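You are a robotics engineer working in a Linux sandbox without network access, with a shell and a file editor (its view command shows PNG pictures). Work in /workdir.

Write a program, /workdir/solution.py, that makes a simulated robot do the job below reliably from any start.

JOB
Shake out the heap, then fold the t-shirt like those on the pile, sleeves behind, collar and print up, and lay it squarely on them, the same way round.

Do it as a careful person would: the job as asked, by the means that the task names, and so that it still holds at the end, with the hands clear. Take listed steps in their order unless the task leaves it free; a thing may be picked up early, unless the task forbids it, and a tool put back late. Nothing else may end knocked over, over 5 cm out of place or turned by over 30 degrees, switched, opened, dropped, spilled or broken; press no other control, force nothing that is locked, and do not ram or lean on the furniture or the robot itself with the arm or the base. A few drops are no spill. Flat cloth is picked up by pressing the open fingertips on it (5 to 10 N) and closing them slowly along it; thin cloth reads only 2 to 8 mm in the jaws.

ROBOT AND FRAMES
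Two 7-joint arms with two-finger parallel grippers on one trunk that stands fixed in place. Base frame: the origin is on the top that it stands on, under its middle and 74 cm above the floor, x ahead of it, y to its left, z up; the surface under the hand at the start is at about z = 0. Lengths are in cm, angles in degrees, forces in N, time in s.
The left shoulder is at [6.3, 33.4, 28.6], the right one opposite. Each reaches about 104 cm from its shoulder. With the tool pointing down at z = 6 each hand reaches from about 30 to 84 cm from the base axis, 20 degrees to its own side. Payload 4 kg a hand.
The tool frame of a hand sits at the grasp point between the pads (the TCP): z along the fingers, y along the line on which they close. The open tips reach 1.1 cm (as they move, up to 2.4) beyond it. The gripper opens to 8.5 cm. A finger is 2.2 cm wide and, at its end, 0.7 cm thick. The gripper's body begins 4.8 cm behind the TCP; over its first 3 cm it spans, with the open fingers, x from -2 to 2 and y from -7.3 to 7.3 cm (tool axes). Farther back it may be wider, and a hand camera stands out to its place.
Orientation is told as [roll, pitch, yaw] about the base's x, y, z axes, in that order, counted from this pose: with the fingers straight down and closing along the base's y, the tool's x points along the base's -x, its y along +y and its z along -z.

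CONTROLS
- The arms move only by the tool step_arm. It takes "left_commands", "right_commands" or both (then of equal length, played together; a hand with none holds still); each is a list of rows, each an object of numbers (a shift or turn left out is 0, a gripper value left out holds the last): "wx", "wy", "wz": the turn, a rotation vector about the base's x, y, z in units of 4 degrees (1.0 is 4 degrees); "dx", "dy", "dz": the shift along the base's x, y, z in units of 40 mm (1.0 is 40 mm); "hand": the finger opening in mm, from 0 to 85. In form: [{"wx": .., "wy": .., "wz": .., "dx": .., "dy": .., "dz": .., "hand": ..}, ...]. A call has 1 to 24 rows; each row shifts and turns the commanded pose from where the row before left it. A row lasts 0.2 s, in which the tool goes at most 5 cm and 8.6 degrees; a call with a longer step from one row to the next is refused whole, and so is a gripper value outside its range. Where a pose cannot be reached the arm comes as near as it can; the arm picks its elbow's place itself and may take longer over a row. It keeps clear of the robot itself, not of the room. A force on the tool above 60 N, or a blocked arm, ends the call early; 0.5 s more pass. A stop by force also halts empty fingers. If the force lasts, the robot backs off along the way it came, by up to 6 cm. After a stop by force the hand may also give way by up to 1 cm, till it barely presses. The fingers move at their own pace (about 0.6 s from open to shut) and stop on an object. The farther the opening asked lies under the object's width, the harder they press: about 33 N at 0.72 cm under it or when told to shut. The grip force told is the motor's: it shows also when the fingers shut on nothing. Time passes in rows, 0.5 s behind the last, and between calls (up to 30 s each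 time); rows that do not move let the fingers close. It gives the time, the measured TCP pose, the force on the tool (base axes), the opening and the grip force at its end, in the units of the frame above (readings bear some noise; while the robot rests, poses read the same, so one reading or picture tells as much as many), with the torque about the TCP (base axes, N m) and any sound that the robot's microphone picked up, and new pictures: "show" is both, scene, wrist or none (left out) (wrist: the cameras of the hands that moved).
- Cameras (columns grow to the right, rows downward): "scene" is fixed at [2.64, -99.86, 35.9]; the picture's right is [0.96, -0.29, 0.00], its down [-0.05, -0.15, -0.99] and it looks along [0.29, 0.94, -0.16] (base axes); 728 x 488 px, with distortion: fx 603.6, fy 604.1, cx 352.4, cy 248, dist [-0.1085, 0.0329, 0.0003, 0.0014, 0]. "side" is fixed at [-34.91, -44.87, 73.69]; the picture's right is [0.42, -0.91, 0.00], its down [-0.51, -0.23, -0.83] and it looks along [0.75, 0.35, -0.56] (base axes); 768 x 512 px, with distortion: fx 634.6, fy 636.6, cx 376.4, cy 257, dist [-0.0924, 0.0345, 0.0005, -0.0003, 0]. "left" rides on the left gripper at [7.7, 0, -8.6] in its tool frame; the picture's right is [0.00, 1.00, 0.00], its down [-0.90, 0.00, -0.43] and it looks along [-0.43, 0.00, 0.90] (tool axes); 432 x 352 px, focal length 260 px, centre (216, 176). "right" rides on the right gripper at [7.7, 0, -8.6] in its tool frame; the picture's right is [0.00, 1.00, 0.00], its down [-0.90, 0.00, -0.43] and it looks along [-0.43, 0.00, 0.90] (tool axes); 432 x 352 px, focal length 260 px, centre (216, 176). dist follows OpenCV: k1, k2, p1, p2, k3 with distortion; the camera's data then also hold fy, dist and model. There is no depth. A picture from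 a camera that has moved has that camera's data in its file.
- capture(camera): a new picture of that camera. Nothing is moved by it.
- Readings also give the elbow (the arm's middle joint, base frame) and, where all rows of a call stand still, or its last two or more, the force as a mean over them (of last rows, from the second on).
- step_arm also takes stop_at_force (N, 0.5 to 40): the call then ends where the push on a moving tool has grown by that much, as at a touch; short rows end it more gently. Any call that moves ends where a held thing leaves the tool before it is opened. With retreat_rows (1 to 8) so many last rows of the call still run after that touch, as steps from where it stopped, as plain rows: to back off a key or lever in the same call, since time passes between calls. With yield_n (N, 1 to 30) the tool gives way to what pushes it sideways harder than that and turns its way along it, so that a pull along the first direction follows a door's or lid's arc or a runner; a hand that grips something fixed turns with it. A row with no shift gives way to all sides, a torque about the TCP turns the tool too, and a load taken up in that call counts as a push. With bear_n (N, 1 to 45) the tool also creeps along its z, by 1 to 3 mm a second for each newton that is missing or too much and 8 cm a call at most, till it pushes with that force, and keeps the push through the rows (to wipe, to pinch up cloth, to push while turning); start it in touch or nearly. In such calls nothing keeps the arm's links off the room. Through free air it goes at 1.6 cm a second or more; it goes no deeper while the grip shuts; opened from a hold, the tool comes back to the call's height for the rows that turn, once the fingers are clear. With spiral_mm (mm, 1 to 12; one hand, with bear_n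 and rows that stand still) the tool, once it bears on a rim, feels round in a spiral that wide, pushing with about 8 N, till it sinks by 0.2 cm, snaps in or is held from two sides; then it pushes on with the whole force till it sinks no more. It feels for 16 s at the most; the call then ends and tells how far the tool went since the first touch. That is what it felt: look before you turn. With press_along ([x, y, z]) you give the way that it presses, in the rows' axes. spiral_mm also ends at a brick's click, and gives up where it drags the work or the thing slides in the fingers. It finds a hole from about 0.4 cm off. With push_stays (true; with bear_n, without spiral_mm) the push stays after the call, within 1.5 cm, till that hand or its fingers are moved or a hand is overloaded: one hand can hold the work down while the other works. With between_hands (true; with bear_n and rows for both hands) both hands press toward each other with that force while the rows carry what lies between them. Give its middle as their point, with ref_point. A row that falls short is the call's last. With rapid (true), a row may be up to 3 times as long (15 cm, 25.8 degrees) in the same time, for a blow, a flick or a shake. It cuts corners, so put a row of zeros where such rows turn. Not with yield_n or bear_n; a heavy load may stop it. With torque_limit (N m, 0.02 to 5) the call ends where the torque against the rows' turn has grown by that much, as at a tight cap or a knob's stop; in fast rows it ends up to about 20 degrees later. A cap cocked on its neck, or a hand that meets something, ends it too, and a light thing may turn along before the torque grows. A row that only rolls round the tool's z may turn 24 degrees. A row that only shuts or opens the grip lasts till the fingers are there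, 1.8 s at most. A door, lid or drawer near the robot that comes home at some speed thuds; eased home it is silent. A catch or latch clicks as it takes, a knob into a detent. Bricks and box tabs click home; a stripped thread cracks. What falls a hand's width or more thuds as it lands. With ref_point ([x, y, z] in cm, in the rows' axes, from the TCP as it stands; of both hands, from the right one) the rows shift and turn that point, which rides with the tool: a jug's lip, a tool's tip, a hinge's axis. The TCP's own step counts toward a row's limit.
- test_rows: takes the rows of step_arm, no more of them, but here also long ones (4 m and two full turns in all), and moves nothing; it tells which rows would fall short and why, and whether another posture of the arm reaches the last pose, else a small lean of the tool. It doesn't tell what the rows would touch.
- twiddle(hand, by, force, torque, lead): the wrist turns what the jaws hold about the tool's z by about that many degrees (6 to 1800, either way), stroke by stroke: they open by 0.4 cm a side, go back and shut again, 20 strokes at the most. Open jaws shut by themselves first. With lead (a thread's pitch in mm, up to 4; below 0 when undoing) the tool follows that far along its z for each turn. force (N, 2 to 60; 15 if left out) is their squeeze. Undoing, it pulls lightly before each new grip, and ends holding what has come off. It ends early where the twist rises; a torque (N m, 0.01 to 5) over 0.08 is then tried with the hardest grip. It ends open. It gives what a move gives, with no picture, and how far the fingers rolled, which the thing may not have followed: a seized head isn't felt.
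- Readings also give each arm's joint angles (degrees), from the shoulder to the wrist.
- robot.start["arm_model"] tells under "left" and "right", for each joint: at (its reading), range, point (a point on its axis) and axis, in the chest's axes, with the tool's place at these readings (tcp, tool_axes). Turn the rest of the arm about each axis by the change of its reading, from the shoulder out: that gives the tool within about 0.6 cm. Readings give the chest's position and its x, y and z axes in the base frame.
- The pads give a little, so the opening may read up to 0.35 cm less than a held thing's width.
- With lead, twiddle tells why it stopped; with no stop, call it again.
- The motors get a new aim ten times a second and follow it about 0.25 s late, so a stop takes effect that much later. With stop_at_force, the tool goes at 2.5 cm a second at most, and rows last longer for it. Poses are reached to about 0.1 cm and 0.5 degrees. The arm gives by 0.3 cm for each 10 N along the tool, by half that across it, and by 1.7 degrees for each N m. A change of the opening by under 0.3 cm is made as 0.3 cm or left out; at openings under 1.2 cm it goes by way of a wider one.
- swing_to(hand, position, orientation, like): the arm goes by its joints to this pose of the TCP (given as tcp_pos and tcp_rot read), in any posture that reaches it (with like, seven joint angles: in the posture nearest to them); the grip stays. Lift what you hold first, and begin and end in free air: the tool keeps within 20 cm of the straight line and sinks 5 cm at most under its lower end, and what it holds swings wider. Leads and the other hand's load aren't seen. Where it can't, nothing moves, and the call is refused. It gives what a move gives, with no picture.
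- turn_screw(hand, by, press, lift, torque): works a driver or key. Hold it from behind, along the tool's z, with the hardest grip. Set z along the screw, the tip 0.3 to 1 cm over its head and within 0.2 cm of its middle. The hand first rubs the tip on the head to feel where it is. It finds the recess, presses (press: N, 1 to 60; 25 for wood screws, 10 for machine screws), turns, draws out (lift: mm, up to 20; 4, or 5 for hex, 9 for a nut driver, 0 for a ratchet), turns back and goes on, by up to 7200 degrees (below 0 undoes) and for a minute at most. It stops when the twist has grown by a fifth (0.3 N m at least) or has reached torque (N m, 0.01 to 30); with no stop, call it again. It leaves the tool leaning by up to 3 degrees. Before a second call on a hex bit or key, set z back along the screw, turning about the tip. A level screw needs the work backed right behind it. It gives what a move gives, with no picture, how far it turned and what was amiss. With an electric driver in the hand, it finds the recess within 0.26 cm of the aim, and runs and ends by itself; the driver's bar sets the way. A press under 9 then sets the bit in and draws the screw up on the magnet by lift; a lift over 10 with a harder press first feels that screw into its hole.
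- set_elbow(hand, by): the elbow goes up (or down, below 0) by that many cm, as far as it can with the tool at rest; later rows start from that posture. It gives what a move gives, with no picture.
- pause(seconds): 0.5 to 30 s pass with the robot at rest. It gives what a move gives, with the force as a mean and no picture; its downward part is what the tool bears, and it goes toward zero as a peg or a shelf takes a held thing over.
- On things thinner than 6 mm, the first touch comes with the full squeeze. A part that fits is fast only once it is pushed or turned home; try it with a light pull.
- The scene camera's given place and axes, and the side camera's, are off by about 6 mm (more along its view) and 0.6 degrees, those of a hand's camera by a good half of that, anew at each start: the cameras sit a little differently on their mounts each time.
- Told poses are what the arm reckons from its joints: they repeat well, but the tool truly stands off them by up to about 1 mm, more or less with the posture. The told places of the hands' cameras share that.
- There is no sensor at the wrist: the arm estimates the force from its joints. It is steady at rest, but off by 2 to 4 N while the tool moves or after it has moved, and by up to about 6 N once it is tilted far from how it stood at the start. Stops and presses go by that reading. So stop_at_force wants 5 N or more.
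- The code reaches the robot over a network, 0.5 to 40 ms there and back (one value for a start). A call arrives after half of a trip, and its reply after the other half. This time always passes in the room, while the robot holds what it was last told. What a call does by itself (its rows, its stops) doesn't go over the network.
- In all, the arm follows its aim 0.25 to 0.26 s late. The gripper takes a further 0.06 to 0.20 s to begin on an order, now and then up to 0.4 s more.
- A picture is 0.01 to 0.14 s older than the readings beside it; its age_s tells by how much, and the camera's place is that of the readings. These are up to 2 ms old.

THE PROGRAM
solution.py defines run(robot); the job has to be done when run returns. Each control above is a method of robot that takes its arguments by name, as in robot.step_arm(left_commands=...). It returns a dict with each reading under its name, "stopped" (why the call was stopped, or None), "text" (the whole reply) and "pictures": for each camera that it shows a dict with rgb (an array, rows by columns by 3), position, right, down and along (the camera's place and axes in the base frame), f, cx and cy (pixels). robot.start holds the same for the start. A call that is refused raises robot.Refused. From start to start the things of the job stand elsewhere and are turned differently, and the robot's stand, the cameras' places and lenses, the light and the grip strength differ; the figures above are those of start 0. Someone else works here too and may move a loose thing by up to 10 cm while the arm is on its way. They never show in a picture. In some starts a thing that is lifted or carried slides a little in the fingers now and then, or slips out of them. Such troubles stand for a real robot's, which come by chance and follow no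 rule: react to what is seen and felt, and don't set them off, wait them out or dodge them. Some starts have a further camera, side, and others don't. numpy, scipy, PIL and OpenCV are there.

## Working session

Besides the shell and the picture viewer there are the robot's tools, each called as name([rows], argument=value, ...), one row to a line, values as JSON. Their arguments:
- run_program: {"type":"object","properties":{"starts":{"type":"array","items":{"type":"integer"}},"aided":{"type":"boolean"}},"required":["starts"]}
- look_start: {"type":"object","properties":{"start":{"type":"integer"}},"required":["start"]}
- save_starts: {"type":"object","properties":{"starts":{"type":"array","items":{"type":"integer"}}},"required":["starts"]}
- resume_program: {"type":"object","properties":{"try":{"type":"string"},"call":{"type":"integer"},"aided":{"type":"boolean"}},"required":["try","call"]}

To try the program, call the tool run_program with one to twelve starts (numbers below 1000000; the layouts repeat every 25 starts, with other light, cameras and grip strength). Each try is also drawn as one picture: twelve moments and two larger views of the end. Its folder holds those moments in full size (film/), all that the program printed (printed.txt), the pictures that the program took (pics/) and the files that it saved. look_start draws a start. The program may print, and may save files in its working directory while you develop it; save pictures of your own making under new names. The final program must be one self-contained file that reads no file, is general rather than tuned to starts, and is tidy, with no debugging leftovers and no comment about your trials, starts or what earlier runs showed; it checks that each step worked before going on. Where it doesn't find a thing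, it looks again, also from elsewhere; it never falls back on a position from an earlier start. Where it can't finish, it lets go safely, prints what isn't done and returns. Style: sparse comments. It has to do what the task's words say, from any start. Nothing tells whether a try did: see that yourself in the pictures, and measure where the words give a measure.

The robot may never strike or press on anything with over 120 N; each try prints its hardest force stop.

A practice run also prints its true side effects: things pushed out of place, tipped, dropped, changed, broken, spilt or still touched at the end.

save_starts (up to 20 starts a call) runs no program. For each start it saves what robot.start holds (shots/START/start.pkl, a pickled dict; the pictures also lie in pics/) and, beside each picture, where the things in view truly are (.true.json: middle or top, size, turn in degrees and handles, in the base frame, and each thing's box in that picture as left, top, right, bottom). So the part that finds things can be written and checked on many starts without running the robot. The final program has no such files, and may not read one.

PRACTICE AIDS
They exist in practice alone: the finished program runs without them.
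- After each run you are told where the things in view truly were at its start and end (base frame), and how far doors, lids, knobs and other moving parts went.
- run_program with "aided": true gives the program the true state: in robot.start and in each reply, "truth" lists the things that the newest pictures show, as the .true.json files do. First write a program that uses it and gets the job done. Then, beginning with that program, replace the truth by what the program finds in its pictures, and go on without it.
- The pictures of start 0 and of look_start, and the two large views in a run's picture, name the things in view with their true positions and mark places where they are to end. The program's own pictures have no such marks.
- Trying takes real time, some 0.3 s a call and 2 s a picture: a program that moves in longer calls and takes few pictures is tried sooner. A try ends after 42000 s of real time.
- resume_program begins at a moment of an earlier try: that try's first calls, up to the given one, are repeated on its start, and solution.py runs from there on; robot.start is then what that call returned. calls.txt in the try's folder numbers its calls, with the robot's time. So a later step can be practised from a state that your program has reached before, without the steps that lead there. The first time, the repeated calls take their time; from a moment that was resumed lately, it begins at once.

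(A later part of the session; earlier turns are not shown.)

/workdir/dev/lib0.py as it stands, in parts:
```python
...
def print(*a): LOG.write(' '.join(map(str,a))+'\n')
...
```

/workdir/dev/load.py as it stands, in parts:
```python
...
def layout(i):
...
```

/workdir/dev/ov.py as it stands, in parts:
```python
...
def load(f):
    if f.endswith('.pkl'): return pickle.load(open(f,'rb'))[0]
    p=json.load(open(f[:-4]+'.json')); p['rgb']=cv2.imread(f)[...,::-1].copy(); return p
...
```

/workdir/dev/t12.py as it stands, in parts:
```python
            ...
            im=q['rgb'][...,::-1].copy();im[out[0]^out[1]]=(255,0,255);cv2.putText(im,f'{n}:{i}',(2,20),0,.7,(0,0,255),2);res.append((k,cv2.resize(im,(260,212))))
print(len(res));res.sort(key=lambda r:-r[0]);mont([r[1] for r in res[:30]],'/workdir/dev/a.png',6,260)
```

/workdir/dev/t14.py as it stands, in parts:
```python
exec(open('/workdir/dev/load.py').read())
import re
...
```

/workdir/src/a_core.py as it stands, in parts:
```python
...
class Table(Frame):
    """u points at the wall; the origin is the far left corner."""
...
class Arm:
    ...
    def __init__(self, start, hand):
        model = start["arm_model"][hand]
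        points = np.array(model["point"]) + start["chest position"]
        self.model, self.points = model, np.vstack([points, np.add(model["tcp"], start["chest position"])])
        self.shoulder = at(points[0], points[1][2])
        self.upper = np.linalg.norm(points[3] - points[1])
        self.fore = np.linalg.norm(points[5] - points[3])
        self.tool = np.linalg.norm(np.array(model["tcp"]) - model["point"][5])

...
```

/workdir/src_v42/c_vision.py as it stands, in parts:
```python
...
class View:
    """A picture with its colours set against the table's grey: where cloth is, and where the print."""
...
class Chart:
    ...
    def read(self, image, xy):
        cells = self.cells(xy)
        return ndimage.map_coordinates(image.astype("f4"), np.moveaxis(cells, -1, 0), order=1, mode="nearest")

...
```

```bash
cd /workdir; d=runs/043_start710; n=$(grep -n "MOVE half" $d/log.txt | head -1 | cut -d: -f1); sed -n "$n,+75p" $d/log.txt | grep -v capture | cut -c1-230 | head -60
```

```text
MOVE half {'r': ([21.0, -2.0, 2.7, 587.2], [51.4, -30.1, 4.5]), 'l': ([31.4, 6.9, 2.7, 407.2], [59.4, -19.1, 4.5])}
#109 [2252s t=234.8] step_arm/3 fold_collar>turn_over>pinch  l [31.3, 6.8, 2.8] F[0.7, 1.1, 5.4] w3.53/0.6 q[33, 37, 0, 122, -34, 27, -49] | r [21.0, -2.0, 2.8] F[-0.5, -0.9, 6.5] w3.55/0.9 q[88, 35, 24, 141, 48, -11, 110]
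#110 [2323s t=237.2] step_arm/3 fold_collar>turn_over>pinch  l [31.4, 6.8, 2.9] F[2.0, -0.3, 7.8] w0.24/27.1 q[33, 37, 0, 122, -34, 27, -49] | r [21.1, -2.0, 2.8] F[0.9, -0.3, 5.7] w0.36/29.8 q[88, 34, 25, 141, 48, -11, 110]
#111 [2483s t=242.4] step_arm/16 fold_collar>turn_over>carry  l [59.3, -19.1, 4.3] F[-0.1, -0.1, 0.5] w0.24/27.3 q[49, 69, 18, 39, -18, 64, -84] | r [51.4, -30.2, 4.4] F[-0.3, 1.1, 1.7] w0.36/29.9 q[1, 59, 20, 74, 147, -84, 76]
#112 [2518s t=243.6] step_arm/1 fold_collar>turn_over>release  l [59.3, -19.0, 4.2] F[0.2, 0.3, -1.0] w3.0/0.0 q[49, 69, 18, 39, -18, 64, -84] | r [51.3, -30.2, 4.4] F[-1.1, 0.6, 1.6] w3.05/0.1 q[1, 59, 20, 74, 147, -84, 76]
#113 [2556s t=244.9] step_arm/3 fold_collar>turn_over>release  l [59.3, -19.0, 14.2] F[0.2, 0.5, -0.4] w3.0/0.1 q[48, 64, 18, 30, -17, 77, -86] | r [51.3, -30.1, 14.4] F[-0.3, 0.5, 0.0] w3.05/0.1 q[2, 51, 21, 72, 150, -94, 71]
#114 [2571s t=248.3] step_arm/14 look_from>bring>travel  l [30.4, 21.6, 30.0] F[1.0, 0.1, -0.7] w8.52/0.1 q[36, -5, 10, 112, 1, 72, -1]
#115 [2574s t=250.4] step_arm/7 look_from>bring>travel  r [50.7, -12.9, 37.7] F[-0.2, 0.7, 1.9] w8.52/0.1 q[45, 36, 39, 49, 168, -109, 46]
#116 [2575s t=251.7] set_elbow/0 bring>travel>raise_elbow  r [50.7, -12.9, 37.7] F[-0.1, 0.8, 1.6] w8.52/0.1 q[41, 35, 28, 49, 174, -109, 43]
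#117 [2576s t=252.7] pause/0 look_at>look_from>settle  
LOOK 5 area 363 sun 40 at [ 48.2 -18.1] views 1 hems [] open 0.25 top 4.7
HALVED True (array([ 48.4, -18.2]), 319) [21.3 17.8 95.9] [-3.6 -0.4]
#119 [2579s t=255.4] step_arm/8 look_from>bring>travel  r [31.3, -38.7, 37.9] F[1.1, 0.5, 1.4] w8.52/0.2 q[79, 16, 106, 96, 175, -96, 59]
#120 [2580s t=256.2] set_elbow/0 bring>travel>raise_elbow  r [31.3, -38.7, 37.9] F[1.4, 0.7, 1.0] w8.52/0.1 q[78, 17, 106, 96, 176, -96, 59]
#121 [2581s t=257.2] pause/0 look_at>look_from>settle  
#123 [2583s t=258.6] step_arm/3 find_pile>pile_at>beside  r [36.8, -48.3, 37.8] F[-0.3, 2.5, 1.2] w8.52/0.1 q[38, 25, 86, 84, 168, -97, 78]
#124 [2584s t=259.6] pause/0 pile_at>beside>settle  
#126 [2585s t=260.9] set_elbow/0 pile_at>beside>raise_elbow  r [36.8, -48.3, 37.8] F[-0.8, 1.1, 2.7] w8.52/0.1 q[35, 20, 76, 85, 174, -96, 70]
#127 [2586s t=262.0] step_arm/2 find_pile>pile_at>beside  r [32.4, -40.6, 37.9] F[0.8, -0.5, 0.5] w8.52/0.0 q[69, 19, 103, 94, 173, -96, 65]
#128 [2588s t=263.0] set_elbow/0 pile_at>beside>raise_elbow  r [32.4, -40.6, 37.9] F[1.3, -0.4, 2.7] w8.52/0.1 q[69, 17, 101, 94, 175, -96, 62]
#129 [2588s t=263.8] step_arm/1 find_pile>pile_at>beside  r [30.2, -36.8, 37.9] F[0.6, -0.1, 1.0] w8.52/0.0 q[82, 23, 113, 98, 171, -98, 64]
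#130 [2589s t=264.9] step_arm/2 find_pile>pile_at>beside  r [25.8, -29.0, 37.9] F[1.8, 0.6, 1.1] w8.52/0.1 q[96, 32, 126, 102, 166, -104, 63]
#131 [2590s t=266.0] pause/0 pile_at>beside>settle  
PILE [ 26.1 -41.5] [53.6 22.2 18.4  4.5]
#133 [2592s t=267.5] step_arm/3 look_from>bring>travel  r [35.0, -31.5, 35.0] F[-0.6, 1.5, 1.7] w8.52/0.1 q[70, 34, 92, 91, 170, -100, 70]
#134 [2593s t=268.7] set_elbow/0 bring>travel>raise_elbow  r [35.0, -31.5, 34.9] F[1.0, 1.1, 1.3] w8.52/0.1 q[70, 28, 84, 91, 174, -99, 61]
#135 [2594s t=269.7] pause/0 look_at>look_from>settle  
#137 [2596s t=270.8] set_elbow/0 bring>travel>raise_elbow  r [35.0, -31.5, 34.9] F[1.0, 1.1, 1.2] w8.52/0.1 q[70, 28, 84, 91, 174, -99, 61]
#138 [2597s t=271.6] step_arm/1 look_from>bring>travel  r [30.8, -32.7, 35.9] F[0.2, 0.8, 1.8] w8.52/0.0 q[84, 25, 100, 98, 175, -97, 59]
#139 [2598s t=272.5] set_elbow/0 bring>travel>raise_elbow  r [30.8, -32.7, 35.9] F[0.7, 0.3, 1.6] w8.52/0.0 q[84, 25, 100, 98, 175, -97, 59]
#140 [2598s t=273.3] step_arm/1 look_from>bring>travel  r [26.6, -33.7, 36.1] F[2.1, -0.1, 1.6] w8.52/0.0 q[97, 26, 119, 104, 175, -96, 61]
#141 [2599s t=274.2] set_elbow/0 bring>travel>raise_elbow  r [26.6, -33.8, 36.1] F[2.1, -0.1, 1.2] w8.52/0.1 q[96, 26, 118, 104, 175, -96, 61]
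#142 [2600s t=275.0] step_arm/1 look_from>bring>travel  r [22.2, -34.5, 35.6] F[1.0, 1.1, 1.2] w8.52/0.1 q[104, 32, 135, 111, 174, -95, 66]
#143 [2601s t=275.9] set_elbow/0 bring>travel>raise_elbow  r [22.3, -34.6, 35.6] F[1.2, 0.8, 1.1] w8.52/0.1 q[104, 32, 135, 111, 174, -95, 66]
#144 [2602s t=276.9] pause/0 look_at>look_from>settle  
#146 [2604s t=278.0] set_elbow/0 bring>travel>raise_elbow  r [22.3, -34.6, 35.6] F[1.2, 0.7, 1.1] w8.52/0.1 q[104, 32, 135, 111, 174, -95, 66]
#147 [2604s t=278.9] step_arm/2 look_from>bring>travel  r [24.1, -40.4, 36.5] F[-0.4, 1.3, 1.0] w8.52/0.1 q[105, 19, 146, 108, 174, -92, 82]
#148 [2605s t=279.7] step_arm/1 look_from>bring>travel  r [24.2, -44.8, 37.5] F[0.1, 1.8, 1.1] w8.52/0.1 q[107, 17, 157, 106, 174, -90, 96]
#149 [2606s t=280.6] set_elbow/0 bring>travel>raise_elbow  r [24.2, -44.7, 37.5] F[0.4, 1.9, 1.3] w8.52/0.2 q[107, 17, 157, 106, 174, -90, 96]
#150 [2607s t=281.6] pause/0 look_at>look_from>settle  
#152 [2611s t=285.1] step_arm/5 look_from>bring>travel  r [39.4, -45.6, 35.5] F[-0.6, 1.1, 0.9] w8.52/0.0 q[28, 33, 79, 79, 161, -106, 65]
#153 [2612s t=286.8] set_elbow/0 bring>travel>raise_elbow  r [39.4, -45.6, 35.5] F[0.0, 0.8, 1.1] w8.52/0.1 q[18, 24, 54, 79, 171, -102, 50]
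#154 [2613s t=287.8] pause/0 look_at>look_from>settle  
#156 [2646s t=307.9] step_arm/15 approach>bring>travel  l [47.1, -6.8, 12.5] F[1.8, 0.9, -0.8] w4.51/0.0 q[29, 48, -10, 72, -14, 65, 107]
#157 [2649s t=311.0] step_arm/9 approach>bring>travel  r [36.7, -17.3, 12.6] F[-0.2, 1.1, 1.9] w4.51/0.1 q[48, 17, 30, 131, 151, -28, 51]
#158 [2649s t=311.9] set_elbow/0 bring>travel>raise_elbow  r [36.6, -17.3, 12.6] F[-0.1, 0.9, 2.4] w4.51/0.2 q[48, 17, 30, 131, 151, -28, 51]
MOVE stack {'l': ([47.1, -6.8, 2.5, -135.8], [17.5, -43.1, 16.5]), 'r': ([36.6, -17.3, 2.6, -134.7], [26.9, -53.7, 17.2])}
#161 test_rows  step>stack>can_follow
#162 [2653s t=313.4] step_arm/2 approach>bring>travel  l [47.0, -6.8, 12.5] F[1.0, 0.9, -1.0] w4.51/0.1 q[29, 48, -10, 71, -13, 66, 107]
#163 [2654s t=314.3] step_arm/2 approach>bring>travel  r [36.6, -17.4, 12.6] F[0.4, 0.4, 2.2] w4.51/0.0 q[48, 16, 30, 131, 151, -27, 51]
#164 [2654s t=315.2] set_elbow/0 bring>travel>raise_elbow  r [36.6, -17.4, 12.6] F[0.7, 0.5, 1.9] w4.51/0.0 q[48, 16, 30, 132, 151, -27, 51]
MOVE stack {'l': ([47.1, -6.8, 2.5, -136.6], [17.5, -43.2, 16.6]), 'r': ([36.6, -17.3, 2.6, -134.6], [27.2, -53.5, 17.2])}
#167 test_rows  step>stack>can_follow
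#168 [2658s t=316.6] step_arm/2 approach>bring>travel  l [47.1, -6.8, 12.5] F[0.6, 2.0, -0.6] w4.51/0.0 q[28, 49, -11, 71, -13, 66, 107]
#169 [2659s t=317.6] step_arm/2 approach>bring>travel  r [36.5, -17.3, 12.6] F[1.3, 0.8, 2.7] w4.51/0.1 q[48, 17, 31, 131, 151, -28, 50]
#170 [2659s t=318.4] set_elbow/0 bring>travel>raise_elbow  r [36.5, -17.4, 12.6] F[1.6, 0.6, 2.8] w4.51/0.0 q[48, 17, 31, 131, 151, -28, 50]
MOVE stack {'l': ([47.1, -6.8, 2.5, -136.8], [17.7, -41.9, 15.6]), 'r': ([36.6, -17.3, 2.6, -135.1], [27.2, -53.0, 17.2])}
#173 test_rows  step>stack>can_follow
#174 [2663s t=319.9] step_arm/2 approach>bring>travel  l [47.0, -6.7, 12.5] F[1.1, 1.6, -0.8] w4.51/0.0 q[28, 48, -9, 72, -15, 64, 107]
#175 [2664s t=321.0] step_arm/3 approach>bring>travel  r [36.6, -17.2, 12.6] F[0.2, 0.6, 1.5] w4.51/0.1 q[52, 17, 33, 131, 152, -27, 41]
```

```bash
cd /workdir; d=runs/043_start712; n=$(grep -n "MOVE stack" $d/log.txt | head -1 | cut -d: -f1); sed -n "$((n-4)),+50p" $d/log.txt | grep -v -E "capture|pause" | cut -c1-250 | sed 's/stopped in row.*measured one//' | head -42; grep -E "^TABLE|^PILE" $d/log.txt; grep -E "force on the tool" $d/log.txt | grep "^#" | sed 's/(the readings.*\( [lr] \[.*\) | /\1 | /' | cut -c1-400
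```

```text
#237 [3130s t=477.4] step_arm/12 approach>bring>travel  l [47.4, 12.6, 12.6] F[0.3, 0.5, -0.1] w4.54/0.2 q[8, 41, -19, 87, 1, 64, -48]
#238 [3133s t=479.9] step_arm/6 approach>bring>travel  r [33.6, 6.5, 12.6] F[0.8, 0.3, -1.7] w4.54/0.1 q[73, 28, 16, 111, 6, 28, -41]
MOVE stack {'l': ([47.3, 12.6, 2.6, 23.6], [47.3, 12.8, 15.8]), 'r': ([33.6, 6.6, 2.6, 23.5], [34.0, 6.0, 15.8])}
#241 test_rows  step>stack>can_follow
#242 [3163s t=481.5] step_arm/3 step>stack>pinch  l [47.4, 12.6, 2.7] F[0.0, -1.8, 5.6] w4.54/0.1 q[9, 50, -17, 91, 2, 52, -46] | r [33.8, 6.6, 2.7] F[1.3, 0.8, 1.4] w4.54/0.2 q[71, 41, 14, 114, 4, 13, -42]
#243 [3266s t=483.5] step_arm/3 step>stack>pinch  l [47.5, 12.5, 2.9] F[1.0, -1.5, 8.4] w0.61/41.9 q[9, 50, -17, 90, 2, 52, -46] | r [33.9, 6.7, 2.8] F[1.6, 0.2, 6.7] w0.58/41.9 q[71, 41, 14, 114, 4, 12, -42]
#244 [3372s t=485.7] step_arm/7 step>stack>carry  l [49.0, 8.4, 23.9] F[-0.2, -1.4, -1.2] w0.61/41.7 q[10, 36, -20, 73, -4, 80, -49] | r [35.4, 1.6, 23.8] F[2.4, 0.8, -1.0] w0.58/41.5 q[66, 13, 14, 109, 5, 41, -33]
#245 [3450s t=487.7] step_arm/7 step>stack>carry  l [55.8, -8.9, 27.3] F[0.7, -0.4, -2.0] w0.61/42.4 q[20, 42, -23, 58, -6, 68, -55] | r [43.1, -16.3, 27.4] F[0.0, -0.9, 0.4] w0.58/41.4 q[41, 6, 23, 110, -11, 51, 10]
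#247 [3627s t=492.6] step_arm/13 step>stack>carry  l [47.4, 12.6, 8.1] F[0.0, -0.7, -0.5] w0.61/42.0 q[2, 43, -22, 95, -3, 50, -38] | r [34.0, 6.0, 8.1] F[1.1, -0.6, -1.7] w0.58/41.4 q[62, 32, 10, 118, -22, 14, -12]
#248 [3664s t=493.8] step_arm/1 step>stack>release  l [47.4, 12.6, 8.1] F[0.6, -0.7, -0.6] w3.53/0.1 q[1, 43, -22, 95, -3, 50, -38] | r [34.0, 5.9, 8.1] F[0.6, -0.7, -1.3] w3.56/0.1 q[62, 32, 10, 118, -22, 14, -12]
#249 [3677s t=495.4] step_arm/2 step>stack>release  l [47.2, 12.8, 15.7] F[0.5, -0.6, -1.4] w3.53/0.0 q[1, 36, -22, 92, -4, 60, -39] | r [33.9, 6.0, 15.7] F[0.4, -0.4, -0.3] w3.56/0.1 q[68, 23, 18, 114, -17, 26, -17]
#250 [3678s t=497.3] step_arm/6 look_from>bring>travel  r [43.0, -9.5, 35.3] F[1.7, -0.2, -1.2] w8.53/0.0 q[58, 2, 28, 101, -2, 56, -15]
#251 [3680s t=499.4] swing_to/7 bring>travel>raise_elbow  r [43.0, -9.5, 35.2] F[1.3, -0.5, 0.1] w8.53/0.0 q[39, 2, 7, 100, -1, 56, -16]
#252 [3683s t=502.9] step_arm/11 look_from>bring>travel  l [25.2, 52.1, 30.0] F[0.5, -0.2, -0.4] w8.53/0.1 q[-45, -4, 0, 112, 0, 72, 0]
#255 [3686s t=505.2] step_arm/3 look_from>bring>travel  r [47.9, 0.9, 36.4] F[0.9, 1.4, 1.4] w8.53/0.1 q[40, 25, 4, 64, -3, 82, -7]
#258 [3689s t=507.8] step_arm/5 look_from>bring>travel  r [38.5, 5.6, 35.6] F[0.3, -0.7, 0.6] w8.53/0.2 q[48, 14, -4, 83, 4, 65, 7]
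#261 [3692s t=510.8] step_arm/3 look_from>bring>travel  r [32.8, -6.5, 35.7] F[-0.7, 0.8, -1.2] w8.53/0.2 q[41, -3, -3, 103, 0, 63, 16]
SURVEY over [-1.8  1.2  2.7  0.1] shift [-1.9  0.1 -0. ] bare [11.5  8.1 10.9  8.3] [43.3  4.   3.2]
NEAT False
#264 [3695s t=513.2] step_arm/3 look_from>bring>travel  r [39.2, -4.1, 35.4] F[0.0, 1.7, -0.1] w8.53/0.1 q[40, 11, 0, 86, -1, 74, 4]
END 78 {'name': 'rumpled teal t-shirt', 'centre': [42.9, 4.6, 1.5], 'corners': [[39.7, -9.0, 0.9], [55.3, -3.1, 0.8], [46.1, 16.3, 1.9], [32.8, 11.5, 1.2]], 'top_z': 4.1, 'own_corners': [[47.9, -1.2, 1.1], [44.3, -2.2, 1.6], [35.4, -0.6, 0.1], [48.2,
#267 [3699s t=517.1] step_arm/11 look_from>bring>travel  r [30.7, -10.1, 31.8] F[-0.8, -0.2, -1.2] w8.53/0.0 q[45, -18, 3, 129, -1, 35, 79]
END 79 {'name': 'rumpled teal t-shirt', 'centre': [42.9, 4.6, 1.5], 'corners': [[39.7, -9.0, 0.9], [55.3, -3.1, 0.8], [46.1, 16.3, 1.9], [32.8, 11.5, 1.2]], 'top_z': 4.1, 'own_corners': [[47.9, -1.2, 1.1], [44.3, -2.2, 1.6], [35.4, -0.6, 0.1], [48.2,
#270 [3702s t=520.7] step_arm/9 look_from>bring>travel  l [37.8, 17.6, 32.6] F[0.6, -0.3, 0.1] w8.53/0.0 q[-26, -9, -43, 112, -11, 55, -85]
#271 [3703s t=521.4] step_arm/1 look_from>bring>travel  l [36.5, 13.5, 33.0] F[0.9, 0.7, -1.3] w8.53/0.0 q[-25, -10, -46, 112, -14, 54, -91]
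#272 [3706s t=525.4] swing_to/7 bring>travel>raise_elbow  l [36.6, 13.4, 33.0] F[0.9, 0.3, 0.1] w8.53/0.0 q[29, -7, -2, 113, -2, 53, -106]
#273 [3709s t=528.9] step_arm/15 look_from>bring>travel  r [31.7, -24.7, 30.1] F[0.5, 0.8, -0.8] w8.53/0.1 q[19, -4, 1, 112, 0, 72, 0]
END 80 {'name': 'rumpled teal t-shirt', 'centre': [42.9, 4.6, 1.5], 'corners': [[39.7, -9.0, 0.9], [55.3, -3.1, 0.8], [46.1, 16.3, 1.9], [32.8, 11.5, 1.2]], 'top_z': 4.1, 'own_corners': [[47.9, -1.2, 1.1], [44.3, -2.2, 1.6], [35.4, -0.6, 0.1], [48.2,
#276 [3713s t=532.6] step_arm/10 look_from>bring>travel  l [38.3, 1.1, 38.7] F[0.1, 1.2, -0.6] w8.53/0.1 q[39, 17, -12, 72, 8, 87, -51]
#279 [3716s t=534.8] step_arm/3 find_pile>pile_at>beside  l [38.2, 12.1, 32.6] F[-0.7, -2.6, 0.3] w8.53/0.1 q[28, 7, -9, 96, 5, 72, -38]
TABLE [88.  12.3] -44.0
PILE [-17.5 -13.6] [-57.2  22.2  18.4   4.6]
PILE [44.2  1. ] [-67.1  21.7  16.5   3.1]
PILE [43.6  3.3] [-67.1  22.2  17.4   3.4]
#308 [3813s t=605.6] step_arm/3 <genexpr>>shake_out>pinch stopped in row 3 (right hand): the force on the tool passed its limit at 76 N  l [-7.2, -16.7, 6.7] F[0.9, 0.9, -0.3] w3.56/0.0 q[94, 42, -3, 96, -20, 41, -83] | r [-28.8, -9.5, 6.6] F[0.2, 1.7, 1.0] w3.53/0.0 q[142, 35, -6, 110, 6, 35, 12]
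#360 [3904s t=683.5] step_arm/3 step>shake_out>pinch stopped in row 3 (right hand): the force on the tool passed its limit at 97 N  l [-7.0, -16.8, 7.0] F[-0.3, -0.7, -1.1] w3.56/0.0 q[73, 48, -22, 96, -22, 41, -73] | r [-28.2, -9.6, 6.5] F[3.6, -1.8, -0.7] w3.56/0.0 q[140, 35, -8, 111, 8, 36, 9]
```

View /workdir/runs/043_start712/film.png

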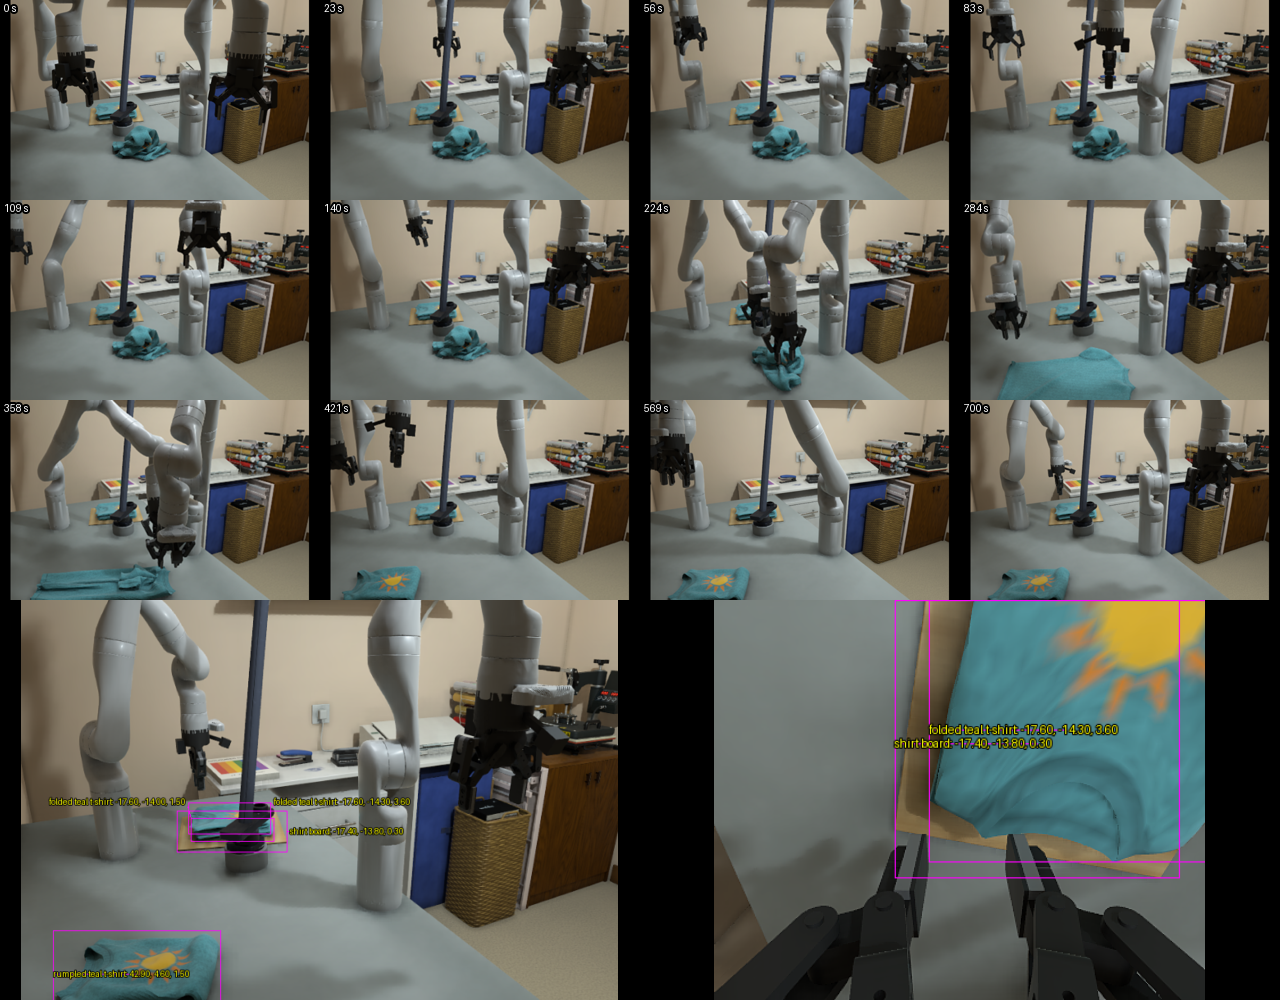

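```bash
cd /workdir; d=runs/043_start712; grep -n -E "^PILE|TROUBLE|capture|^LOOK" $d/log.txt | awk '/capture/{v++; printf "v%d:%s ", v-1, $3; next} {print "\n" $0}' | cut -c1-330 | head -24; cat dev/load.py | head -30
```

```text
v0:scene v1:right v2:left v3:side v4:right v5:right v6:right v7:left v8:right v9:left v10:left v11:right v12:right v13:left v14:right v15:left v16:left v17:right v18:right v19:left v20:right v21:right v22:left v23:right v24:left v25:left v26:right v27:left v28:left v29:right 
78:TROUBLE the pile was not found < find_pile
v30:scene v31:right v32:left v33:side v34:right v35:right v36:right 
96:PILE [-17.5 -13.6] [-57.2  22.2  18.4   4.6]
v37:scene v38:right v39:left v40:side v41:right 
105:LOOK 0 area 301 sun 0 at [13.2 14.2] views 1 hems [] open 0.2 top 11.1
v42:left v43:right 
123:LOOK 1 area 428 sun 0 at [21.9 17.9] views 1 hems [5.4, 5.8] open 0.29 top 8.3
v44:right v45:left v46:left 
143:LOOK 2 area 990 sun 0 at [34.6 16.4] views 1 hems [0.9, 7.1] open 0.67 top 3.0
v47:right v48:left v49:right 
161:LOOK 3 area 1377 sun 0 at [38.6 13.4] views 1 hems [3.2, 7.0] open 0.91 top 3.3
v50:right v51:left v52:left 
180:LOOK 4 area 1026 sun 0 at [41.1 14. ] views 1 hems [6.7, 7.1] open 0.69 top 3.5
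v53:right v54:left v55:right v56:right 
201:LOOK 5 area 663 sun 0 at [38.5 12.9] views 2 hems [] open 0.46 top 3.7
v57:right v58:left v59:left 
220:LOOK 6 area 335 sun 38 at [44.1  1.5] views 1 hems [] open 0.24 top 4.5
v60:right v61:scene v62:right v63:left v64:side v65:left v66:left v67:left 
245:PILE [44.2  1. ] [-67.1  21.7  16.5   3.1]
v68:right v69:right v70:right v71:right v72:left v73:right v74:right v75:right v76:right v77:right v78:right v79:right v80:left v81:left v82:left v83:left 
314:PILE [43.6  3.3] [-67.1  22.2  17.4   3.4]
v84:scene v85:right v86:left v87:side v88:right 
326:LOOK 7 area 425 sun 43 at [-17.7 -13.2] views 1 hems [] open 0.27 top 4.1
import pickle,time,sys,json,glob,os
for f in sorted(glob.glob('/workdir/src/[a-y]_*.py')): exec(compile(open(f).read(),f,'exec'))
sys.path.insert(0,'/workdir/dev');from mont import mont
np.set_printoptions(precision=1, suppress=True, linewidth=200)
TB=pickle.load(open('/workdir/dev/tables.pkl','rb'))
def layout(i):
    s=pickle.load(open(f'/workdir/shots/{i}/start.pkl','rb'));T=Table(*TB[i]);room=Room(s,T)
    pile=Pile((-22,-14),-45,21,17.6,4.);heap=None
    f=f'/workdir/runs/010_start{i}/layout.pkl'
    if os.path.exists(f): pile=Pile(*pickle.load(open(f,'rb'))[2])
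    for f in glob.glob(f'/workdir/shots/{i}/pics/*.true.json'):
        for t in json.load(open(f))['things']:
            if 'folded' in t['name'] and t['centre'][2]>3: pile=Pile(t['centre'],t['yaw']+90,21,17.6,4.)
            if 'own_corners' in t: heap=t
    room.pile=pile
    return s,room,heap
```

```bash
cd /workdir; cat > dev/t15.py <<'EOF'
exec(open('/workdir/dev/load.py').read())
d=sys.argv[1];n=int(d.split('start')[-1]);st,room,_=layout(n%25);ims=[]
for k in map(int,sys.argv[2].split(',')):
    q,png,poses,own,tb=pickle.load(open(f'/workdir/runs/{d}/v{k:03d}.pkl','rb'));q['rgb']=cv2.imdecode(png,1);room.table=Table(*tb)
    v=View(q,room,poses,own);im=q['rgb'][...,::-1].copy()
    for m,c in((v.layers[...,0]>.5,(0,255,0)),(v.layers[...,1]>.5,(0,0,255)),(np.isnan(v.layers[...,0]),(255,0,255))):
        cv2.drawContours(im,cv2.findContours(m.astype('u1'),cv2.RETR_LIST,cv2.CHAIN_APPROX_NONE)[0],-1,c,1)
    cv2.putText(im,str(k),(4,20),0,.7,(0,0,255),2);ims.append(cv2.resize(im,(432,352)));print(k,np.array(q['position']),np.array(q['along']))
while len(ims)%3: ims.append(ims[0]*0)
cv2.imwrite('/workdir/dev/a.png',np.vstack([np.hstack(ims[i:i+3]) for i in range(0,len(ims),3)]))
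EOF
python3 dev/t15.py 043_start712 4,5,6,34,35,60
```

```text
4 [-20.2 -14.3  48.1] [ 0.3  0.  -0.9]
5 [-11.8 -21.3  42.1] [ 0.3 -0.  -0.9]
6 [-28.6  -7.3  42.1] [ 0.3  0.  -0.9]
34 [-18.7 -13.9  48.2] [ 0.2 -0.1 -1. ]
35 [-27.6 -20.2  48.2] [ 0.2 -0.1 -1. ]
60 [-16.9 -13.2  48.1] [ 0.2 -0.1 -1. ]
```

View /workdir/dev/a.png

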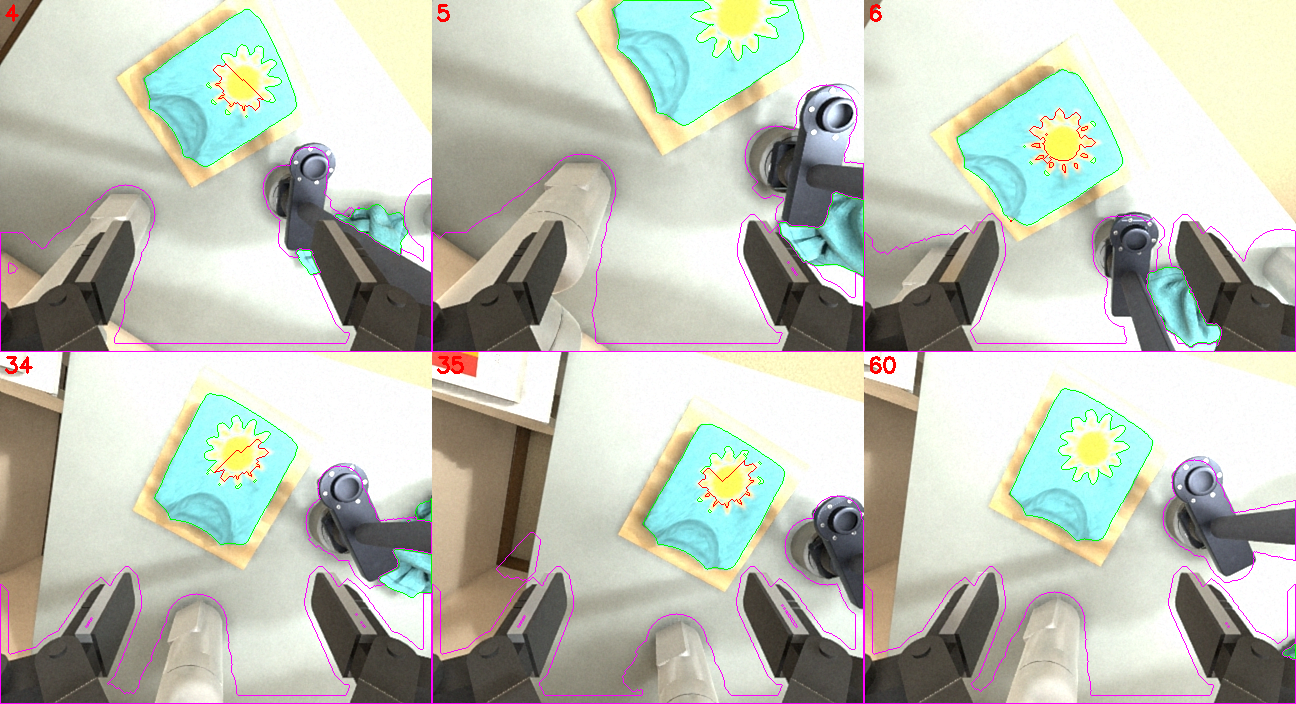

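```bash
cd /workdir; cat dev/endv.py; cat dev/tile.py; for s in 709 700 714 702 724; do echo == $s; grep -E "^PILE|^HALVED|^MOVE stack|^SURVEY" runs/043_start$s/log.txt | sed 's/array//g' | cut -c1-150; done
```

```text
# endv.py RUN starts [letter]: crops of the slanted end views
exec(open('/workdir/dev/sheet.py').read().split("if __name__")[0])
a=sys.argv;ims=[];L=a[3] if len(a)>3 else 'e'
for n in a[2].split(','):
    d=f'/workdir/runs/{int(a[1]):03d}_start{n}'
    for k in '012':
        if not os.path.exists(f'{d}/look_{L}{k}.pkl'): continue
        i,t,c=pickle.load(open(f'{d}/look_{L}{k}.pkl','rb'));pic=getview(d,i)[0]
        p=at(c,6);u,v=project(pic,p);kk=pic['f']*17/rays(pic,p)[2]
        M=np.array([[kk/130,0,u-kk],[0,kk/130,v-kk]],'f4')
        im=cv2.warpAffine(pic['rgb'][...,::-1],M,(260,260),flags=cv2.WARP_INVERSE_MAP|cv2.INTER_CUBIC)
        im=np.clip(im*(205/max(np.percentile(im,97),1)),0,255).astype('u1')
        cv2.putText(im,f'{n}:{L}{k}',(2,13),0,.45,(0,0,255),1);ims.append(im)
mont(ims,'/workdir/dev/a.png',6,260)
# tile.py RUN half px cols start:tag,tag ... : top views with outline, planned pinches and truth
exec(open('/workdir/dev/sheet.py').read().split("if __name__")[0])
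a=sys.argv;r=float(a[2]);s=float(a[3]);ims=[]
for item in a[5:]:
    n,tags=item.split(':');d=f'/workdir/runs/{int(a[1]):03d}_start{n}'
    tags=[os.path.basename(f)[5:-4] for f in sorted(glob.glob(d+'/look_*.pkl'),key=os.path.getmtime)] if tags=='*' else tags.split(',')
    for tag in tags:
        if not os.path.exists(f'{d}/look_{tag}.pkl'): continue
        i,t,c=pickle.load(open(f'{d}/look_{tag}.pkl','rb'));ang=0;z=.4
        if tag[0].isalpha(): pl=pickle.load(open(d+'/pile.pkl','rb'));ang=pl['angle'];z=6.5
        pic=getview(d,i)[0];im=top(pic,c,r,s,z,ang);F=Frame(c,ang)
        im=np.clip(im*(205/max(np.percentile(im,97),1)),0,255).astype('u1')
        px=lambda P:((r-F.local(np.atleast_2d(P))[:,::-1])*s).astype('i4')
        if tag[0].isalpha(): cv2.polylines(im,[px(F.world(mirrored([(-11.45,9.45),(11.45,9.45)])))],True,(0,0,255),1)
        for k,p in enumerate(t.get('own_corners',[])+[t.get('neck',[0,0,0])]): cv2.circle(im,tuple(map(int,px(p[:2])[0])),2,[(0,0,255),(255,0,255),(0,255,255)][k//2],-1)
        name=''
        if os.path.exists(f'{d}/move_{tag}.pkl'):
            name,w=pickle.load(open(f'{d}/move_{tag}.pkl','rb'))
            for k in w.values(): e=heading(k[0,3]+90)*1.75;cv2.polylines(im,[px([k[0,:2]-e,k[0,:2]+e])],False,(255,255,255),2)
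        cv2.putText(im,f'{n}:{tag} {name}',(2,13),0,.45,(0,0,255),1);ims.append(im)
mont(ims,'/workdir/dev/a.png',int(a[4]),ims[0].shape[1])
== 709
PILE [-18.8 -11. ] [-45.7  22.2  18.5   4.4]
HALVED True (([46.7, -1.7]), 301) [23.3 16.7 93.7] [-2.1  0.3]
PILE [-18.8 -11. ] [-44.3  22.3  18.3   4.9]
MOVE stack {'l': ([47.4, 11.3, 2.6, -142.2], [-19.5, -1.2, 16.5]), 'r': ([35.2, 2.7, 2.5, -144.5], [-31.0, -9.7, 17.7])}
MOVE stack {'l': ([47.4, 11.3, 2.6, -142.2], [-19.5, -1.2, 16.5]), 'r': ([35.2, 2.7, 2.5, -144.7], [-31.0, -9.7, 17.7])}
MOVE stack {'l': ([47.4, 11.3, 2.6, -142.4], [-19.5, -1.2, 16.5]), 'r': ([35.2, 2.7, 2.6, -144.8], [-31.0, -9.7, 17.7])}
MOVE stack {'l': ([47.5, 11.4, 2.6, -143.4], [-19.4, -1.1, 16.6]), 'r': ([35.3, 2.8, 2.6, -144.7], [-31.0, -9.6, 17.7])}
SURVEY over [ 1.7  0.2 -0.   2.8] shift [ 2.6 -1.6  3.8] bare [10.5  8.8 11.6  9. ] [-21.9  -7.9   4.6]
PILE [-19. -11.] [-44.7  22.6  18.5   4.4]
HALVED True (([44.6, -0.1]), 295) [22.5 18.2 89.8] [-2.3  0.1]
PILE [-18.9 -11. ] [-44.8  22.3  18.5   4.5]
MOVE stack {'l': ([46.9, 12.4, 2.6, -147.2], [-19.1, -1.6, 16.2]), 'r': ([34.0, 4.9, 2.6, -149.8], [-30.7, -10.0, 17.2])}
MOVE stack {'l': ([46.9, 12.4, 2.6, -147.7], [-19.1, -1.5, 16.1]), 'r': ([34.0, 4.9, 2.6, -149.9], [-30.8, -10.0, 17.2])}
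SURVEY over [1.8 0.7 0.  3. ] shift [ 2.3 -1.8  3.5] bare [10.4  8.9 11.6  8.9] [-21.9  -7.7   4.3]
PILE [-18.9 -11.1] [-44.4  22.4  18.6   4.5]
HALVED True (([40.1, -4.1]), 277) [21.9 17.5 91.9] [-2.3  1.3]
PILE [-18.9 -10.9] [-44.4  22.1  18.3   5. ]
MOVE stack {'l': ([46.2, 6.5, 2.6, -170.1], [-19.2, -1.5, 16.6]), 'r': ([31.5, 4.3, 2.6, -171.8], [-30.7, -10.0, 17.7])}
SURVEY over [2.3 0.2 0.  0.8] shift [ 2.7 -0.3  3.5] bare [10.5  8.8 11.5  9. ] [-21.9  -7.8   4.3]
PILE [-19. -11.] [-44.3  22.6  18.6   4.4]
HALVED True (([33.5, 22.7]), 98) [20.9 20.4 90.9] [-3.5  1.1]
PILE [-18.9 -11.1] [-44.5  22.3  18.6   4.5]
MOVE stack {'l': ([27.4, 12.9, 2.6, 9.9], [-18.8, -2.0, 16.3]), 'r': ([42.8, 14.6, 2.3, -173.4], [-30.7, -10.5, 17.2])}
SURVEY over [1.  2.5 0.  0. ] shift [1.4 0.7 3.3] bare [10.4  8.9 11.6  8.9] [-21.9  -7.8   4.4]
PILE [-18.9 -11. ] [-45.4  22.3  18.5   4.5]
== 700
PILE [ 15.5 -57. ] [10.8 22.3 18.5  4.2]
HALVED True (([42.3,  2. ]), 418) [21.5 18.2 97.5] [-3.1 -2. ]
PILE [ 15.5 -57. ] [11.3 22.4 18.5  4.3]
MOVE stack {'l': ([30.9, -1.4, 2.5, -36.3], [8.0, -51.6, 16.0]), 'r': ([43.5, -9.8, 2.6, -33.4], [8.8, -67.0, 17.0])}
SURVEY over [ 0.  -0.   0.2  1.9] shift [ 0.1 -2.8  3. ] bare [10.6  9.1 11.7  9. ] [ 11.3 -57.8   3.3]
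PILE [ 15.6 -57. ] [10.3 22.3 18.5  4.4]
HALVED True (([33.7, 20.7]), 102) [21.1 19.7 91.2] [-3.5  0.1]
PILE [ 15.8 -56.7] [11.5 22.3 18.4  4.3]
MOVE stack {'l': ([28.5, 10.7, 2.6, -169.7], [35.9, -4.6, 12.8]), 'r': ([42.7, 13.2, 2.6, 10.0], [50.1, -1.4, 12.8])}
HALVED True (([41.6,  4.8]), 824) [22.  20.9 90.9] [-3.7  0.1]
PILE [ 15.8 -56.7] [11.4 21.9 18.3  4.8]
MOVE stack {'l': ([36.3, -6.0, 2.5, 12.7], [8.3, -51.3, 16.6]), 'r': ([50.9, -2.0, 2.6, 15.4], [9.3, -66.6, 17.5])}
SURVEY over [0.1 0.8 0.4 1.9] shift [ 0.4 -0.6  2.8] bare [10.2  9.3 12.   8.9] [ 11.1 -57.4   4. ]
PILE [ 15.6 -57.1] [11.8 22.3 18.5  4.4]
HALVED True (([32.9, 19.9]), 104) [21.8 18.8 95.7] [-3.4 -0.5]
PILE [ 15.8 -56.7] [11.8 22.1 18.4  4.4]
MOVE stack {'l': ([27.7, 8.8, 2.5, 11.8], [8.2, -51.0, 15.7]), 'r': ([42.3, 12.4, 2.6, 14.0], [8.6, -66.3, 17.2])}
SURVEY over [0.5 0.7 0.2 1.7] shift [ 0.4 -1.2  3.6] bare [10.2  9.3 12.   9. ] [ 11.1 -57.4   3.8]
== 714
PILE [ 12.5 -56. ] [14.1 22.2 18.4  5.5]
HALVED True (([45.1,  4. ]), 425) [23.9 18.5 94. ] [-2.4 -0. ]
PILE [ 13.1 -57.1] [14.4 22.2 18.5  5.3]
MOVE stack {'l': ([33.5, -2.7, 2.5, -19.4], [4.0, -53.1, 16.6]), 'r': ([47.6, -7.9, 2.6, -20.1], [5.5, -68.1, 18.1])}
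SURVEY over [0.  0.  2.  2.6] shift [-0.  -2.4  3.5] bare [11.1 10.4 11.   8.4] [  9.2 -57.1   4.4]
PILE [ 12.5 -56. ] [14.  22.2 18.4  5.5]
== 702
PILE [-23.1 -12.6] [-19.1  23.1  19.4   1.6]
HALVED True (([38.4, -2.3]), 292) [21.2 19.7 87.6] [-0.1  2.1]
PILE [-23.3 -12.7] [-20.6  22.   18.3   4.6]
MOVE stack {'l': ([41.9, 8.5, 2.6, -161.6], [-25.9, -4.6, 15.5]), 'r': ([27.9, 3.5, 2.5, -160.6], [-34.0, -16.5, 17.4])}
SURVEY over [3.9 2.4 0.  1.2] shift [4.8 1.6 3.9] bare [10.4  9.6 12.1  8.8] [-27.5 -10.6   2. ]
PILE [-23.2 -12.7] [-21.   22.2  18.4   4.4]
HALVED True (([36.6, -1.5]), 276) [22.7 17.8 90.1] [-2.6  1.6]
PILE [-23.4 -12.7] [-19.1  21.9  18.2   5. ]
MOVE stack {'l': ([42.9, 9.1, 2.6, -175.3], [-26.7, -4.6, 15.7]), 'r': ([28.1, 7.3, 2.5, -173.5], [-34.7, -16.6, 17.8])}
MOVE stack {'l': ([42.9, 9.1, 2.6, -174.2], [-26.7, -4.5, 15.7]), 'r': ([28.1, 7.3, 2.5, -173.5], [-34.5, -16.6, 17.8])}
SURVEY over [1.1 0.5 0.1 0.2] shift [ 1.8 -0.1  4.3] bare [10.5  9.8 12.1  8.9] [-27.4 -10.6   2. ]
== 724
PILE [-19.3 -12.3] [-55.4  22.2  18.5   4. ]
HALVED True (([45. ,  2.6]), 301) [22.6 17.3 94. ] [-2.4 -0.1]
PILE [-19.3 -12.3] [-55.5  21.8  18.    4.8]
MOVE stack {'l': ([46.2, 15.1, 2.6, -150.6], [-17.9, -2.4, 16.6]), 'r': ([33.6, 6.9, 2.6, -146.4], [-30.9, -9.3, 17.4])}
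MOVE stack {'l': ([46.2, 15.1, 2.6, -151.2], [-17.8, -2.4, 16.6]), 'r': ([33.6, 6.9, 2.6, -146.4], [-31.1, -9.3, 17.4])}
MOVE stack {'l': ([46.2, 15.1, 2.6, -150.4], [-17.9, -2.5, 16.6]), 'r': ([33.6, 7.0, 2.6, -146.9], [-31.0, -9.4, 17.4])}
MOVE stack {'l': ([46.3, 15.2, 2.5, -150.2], [-17.8, -2.5, 16.2]), 'r': ([33.7, 7.0, 2.6, -146.3], [-31.0, -9.5, 17.3])}
MOVE stack {'l': ([46.3, 15.4, 2.5, -143.4], [-18.1, -2.4, 16.7]), 'r': ([33.4, 6.8, 2.5, 33.6], [-31.2, -9.2, 17.5])}
MOVE stack {'l': ([46.2, 15.2, 2.5, -145.5], [-18.2, -2.6, 16.7]), 'r': ([33.6, 7.0, 2.6, -146.6], [-31.6, -9.5, 17.3])}
SURVEY over [1.3 0.5 0.3 1.3] shift [ 2.1 -1.2  3.8] bare [10.2  9.2 11.5  8.9] [-21.7  -8.5   4.2]
```

```bash
cd /workdir; for s in 709 700 714 702 724 703; do echo -n "$s: "; grep -B1 "^HALVED" runs/043_start$s/log.txt | grep ^LOOK | awk '{printf $2" "}'; echo; done; python3 dev/tile.py 43 17 6.2 6 $(for s in 709 700; do echo -n "$s:"; grep -B1 "^HALVED True" runs/043_start$s/log.txt | grep ^LOOK | awk 'BEGIN{split("e0 f0 g0 h0",L)} {printf "%s,%s,", $2, L[NR]}' | sed 's/,$/ /'; done) 714:$(grep -B1 "^HALVED" runs/043_start714/log.txt | grep ^LOOK | awk '{printf $2","}')e0 702:$(grep -B1 "^HALVED True" runs/043_start702/log.txt | grep ^LOOK | awk 'BEGIN{split("e0 f0 g0 h0",L)} {printf "%s,%s,", $2, L[NR]}' | sed 's/,$//') 724:e0 703:e0 708:e0 718:e0
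```

```text
709: 6 18 26 42 
700: 5 18 19 31 
714: 15 
702: 7 22 
724: 5 
703: 6 
```

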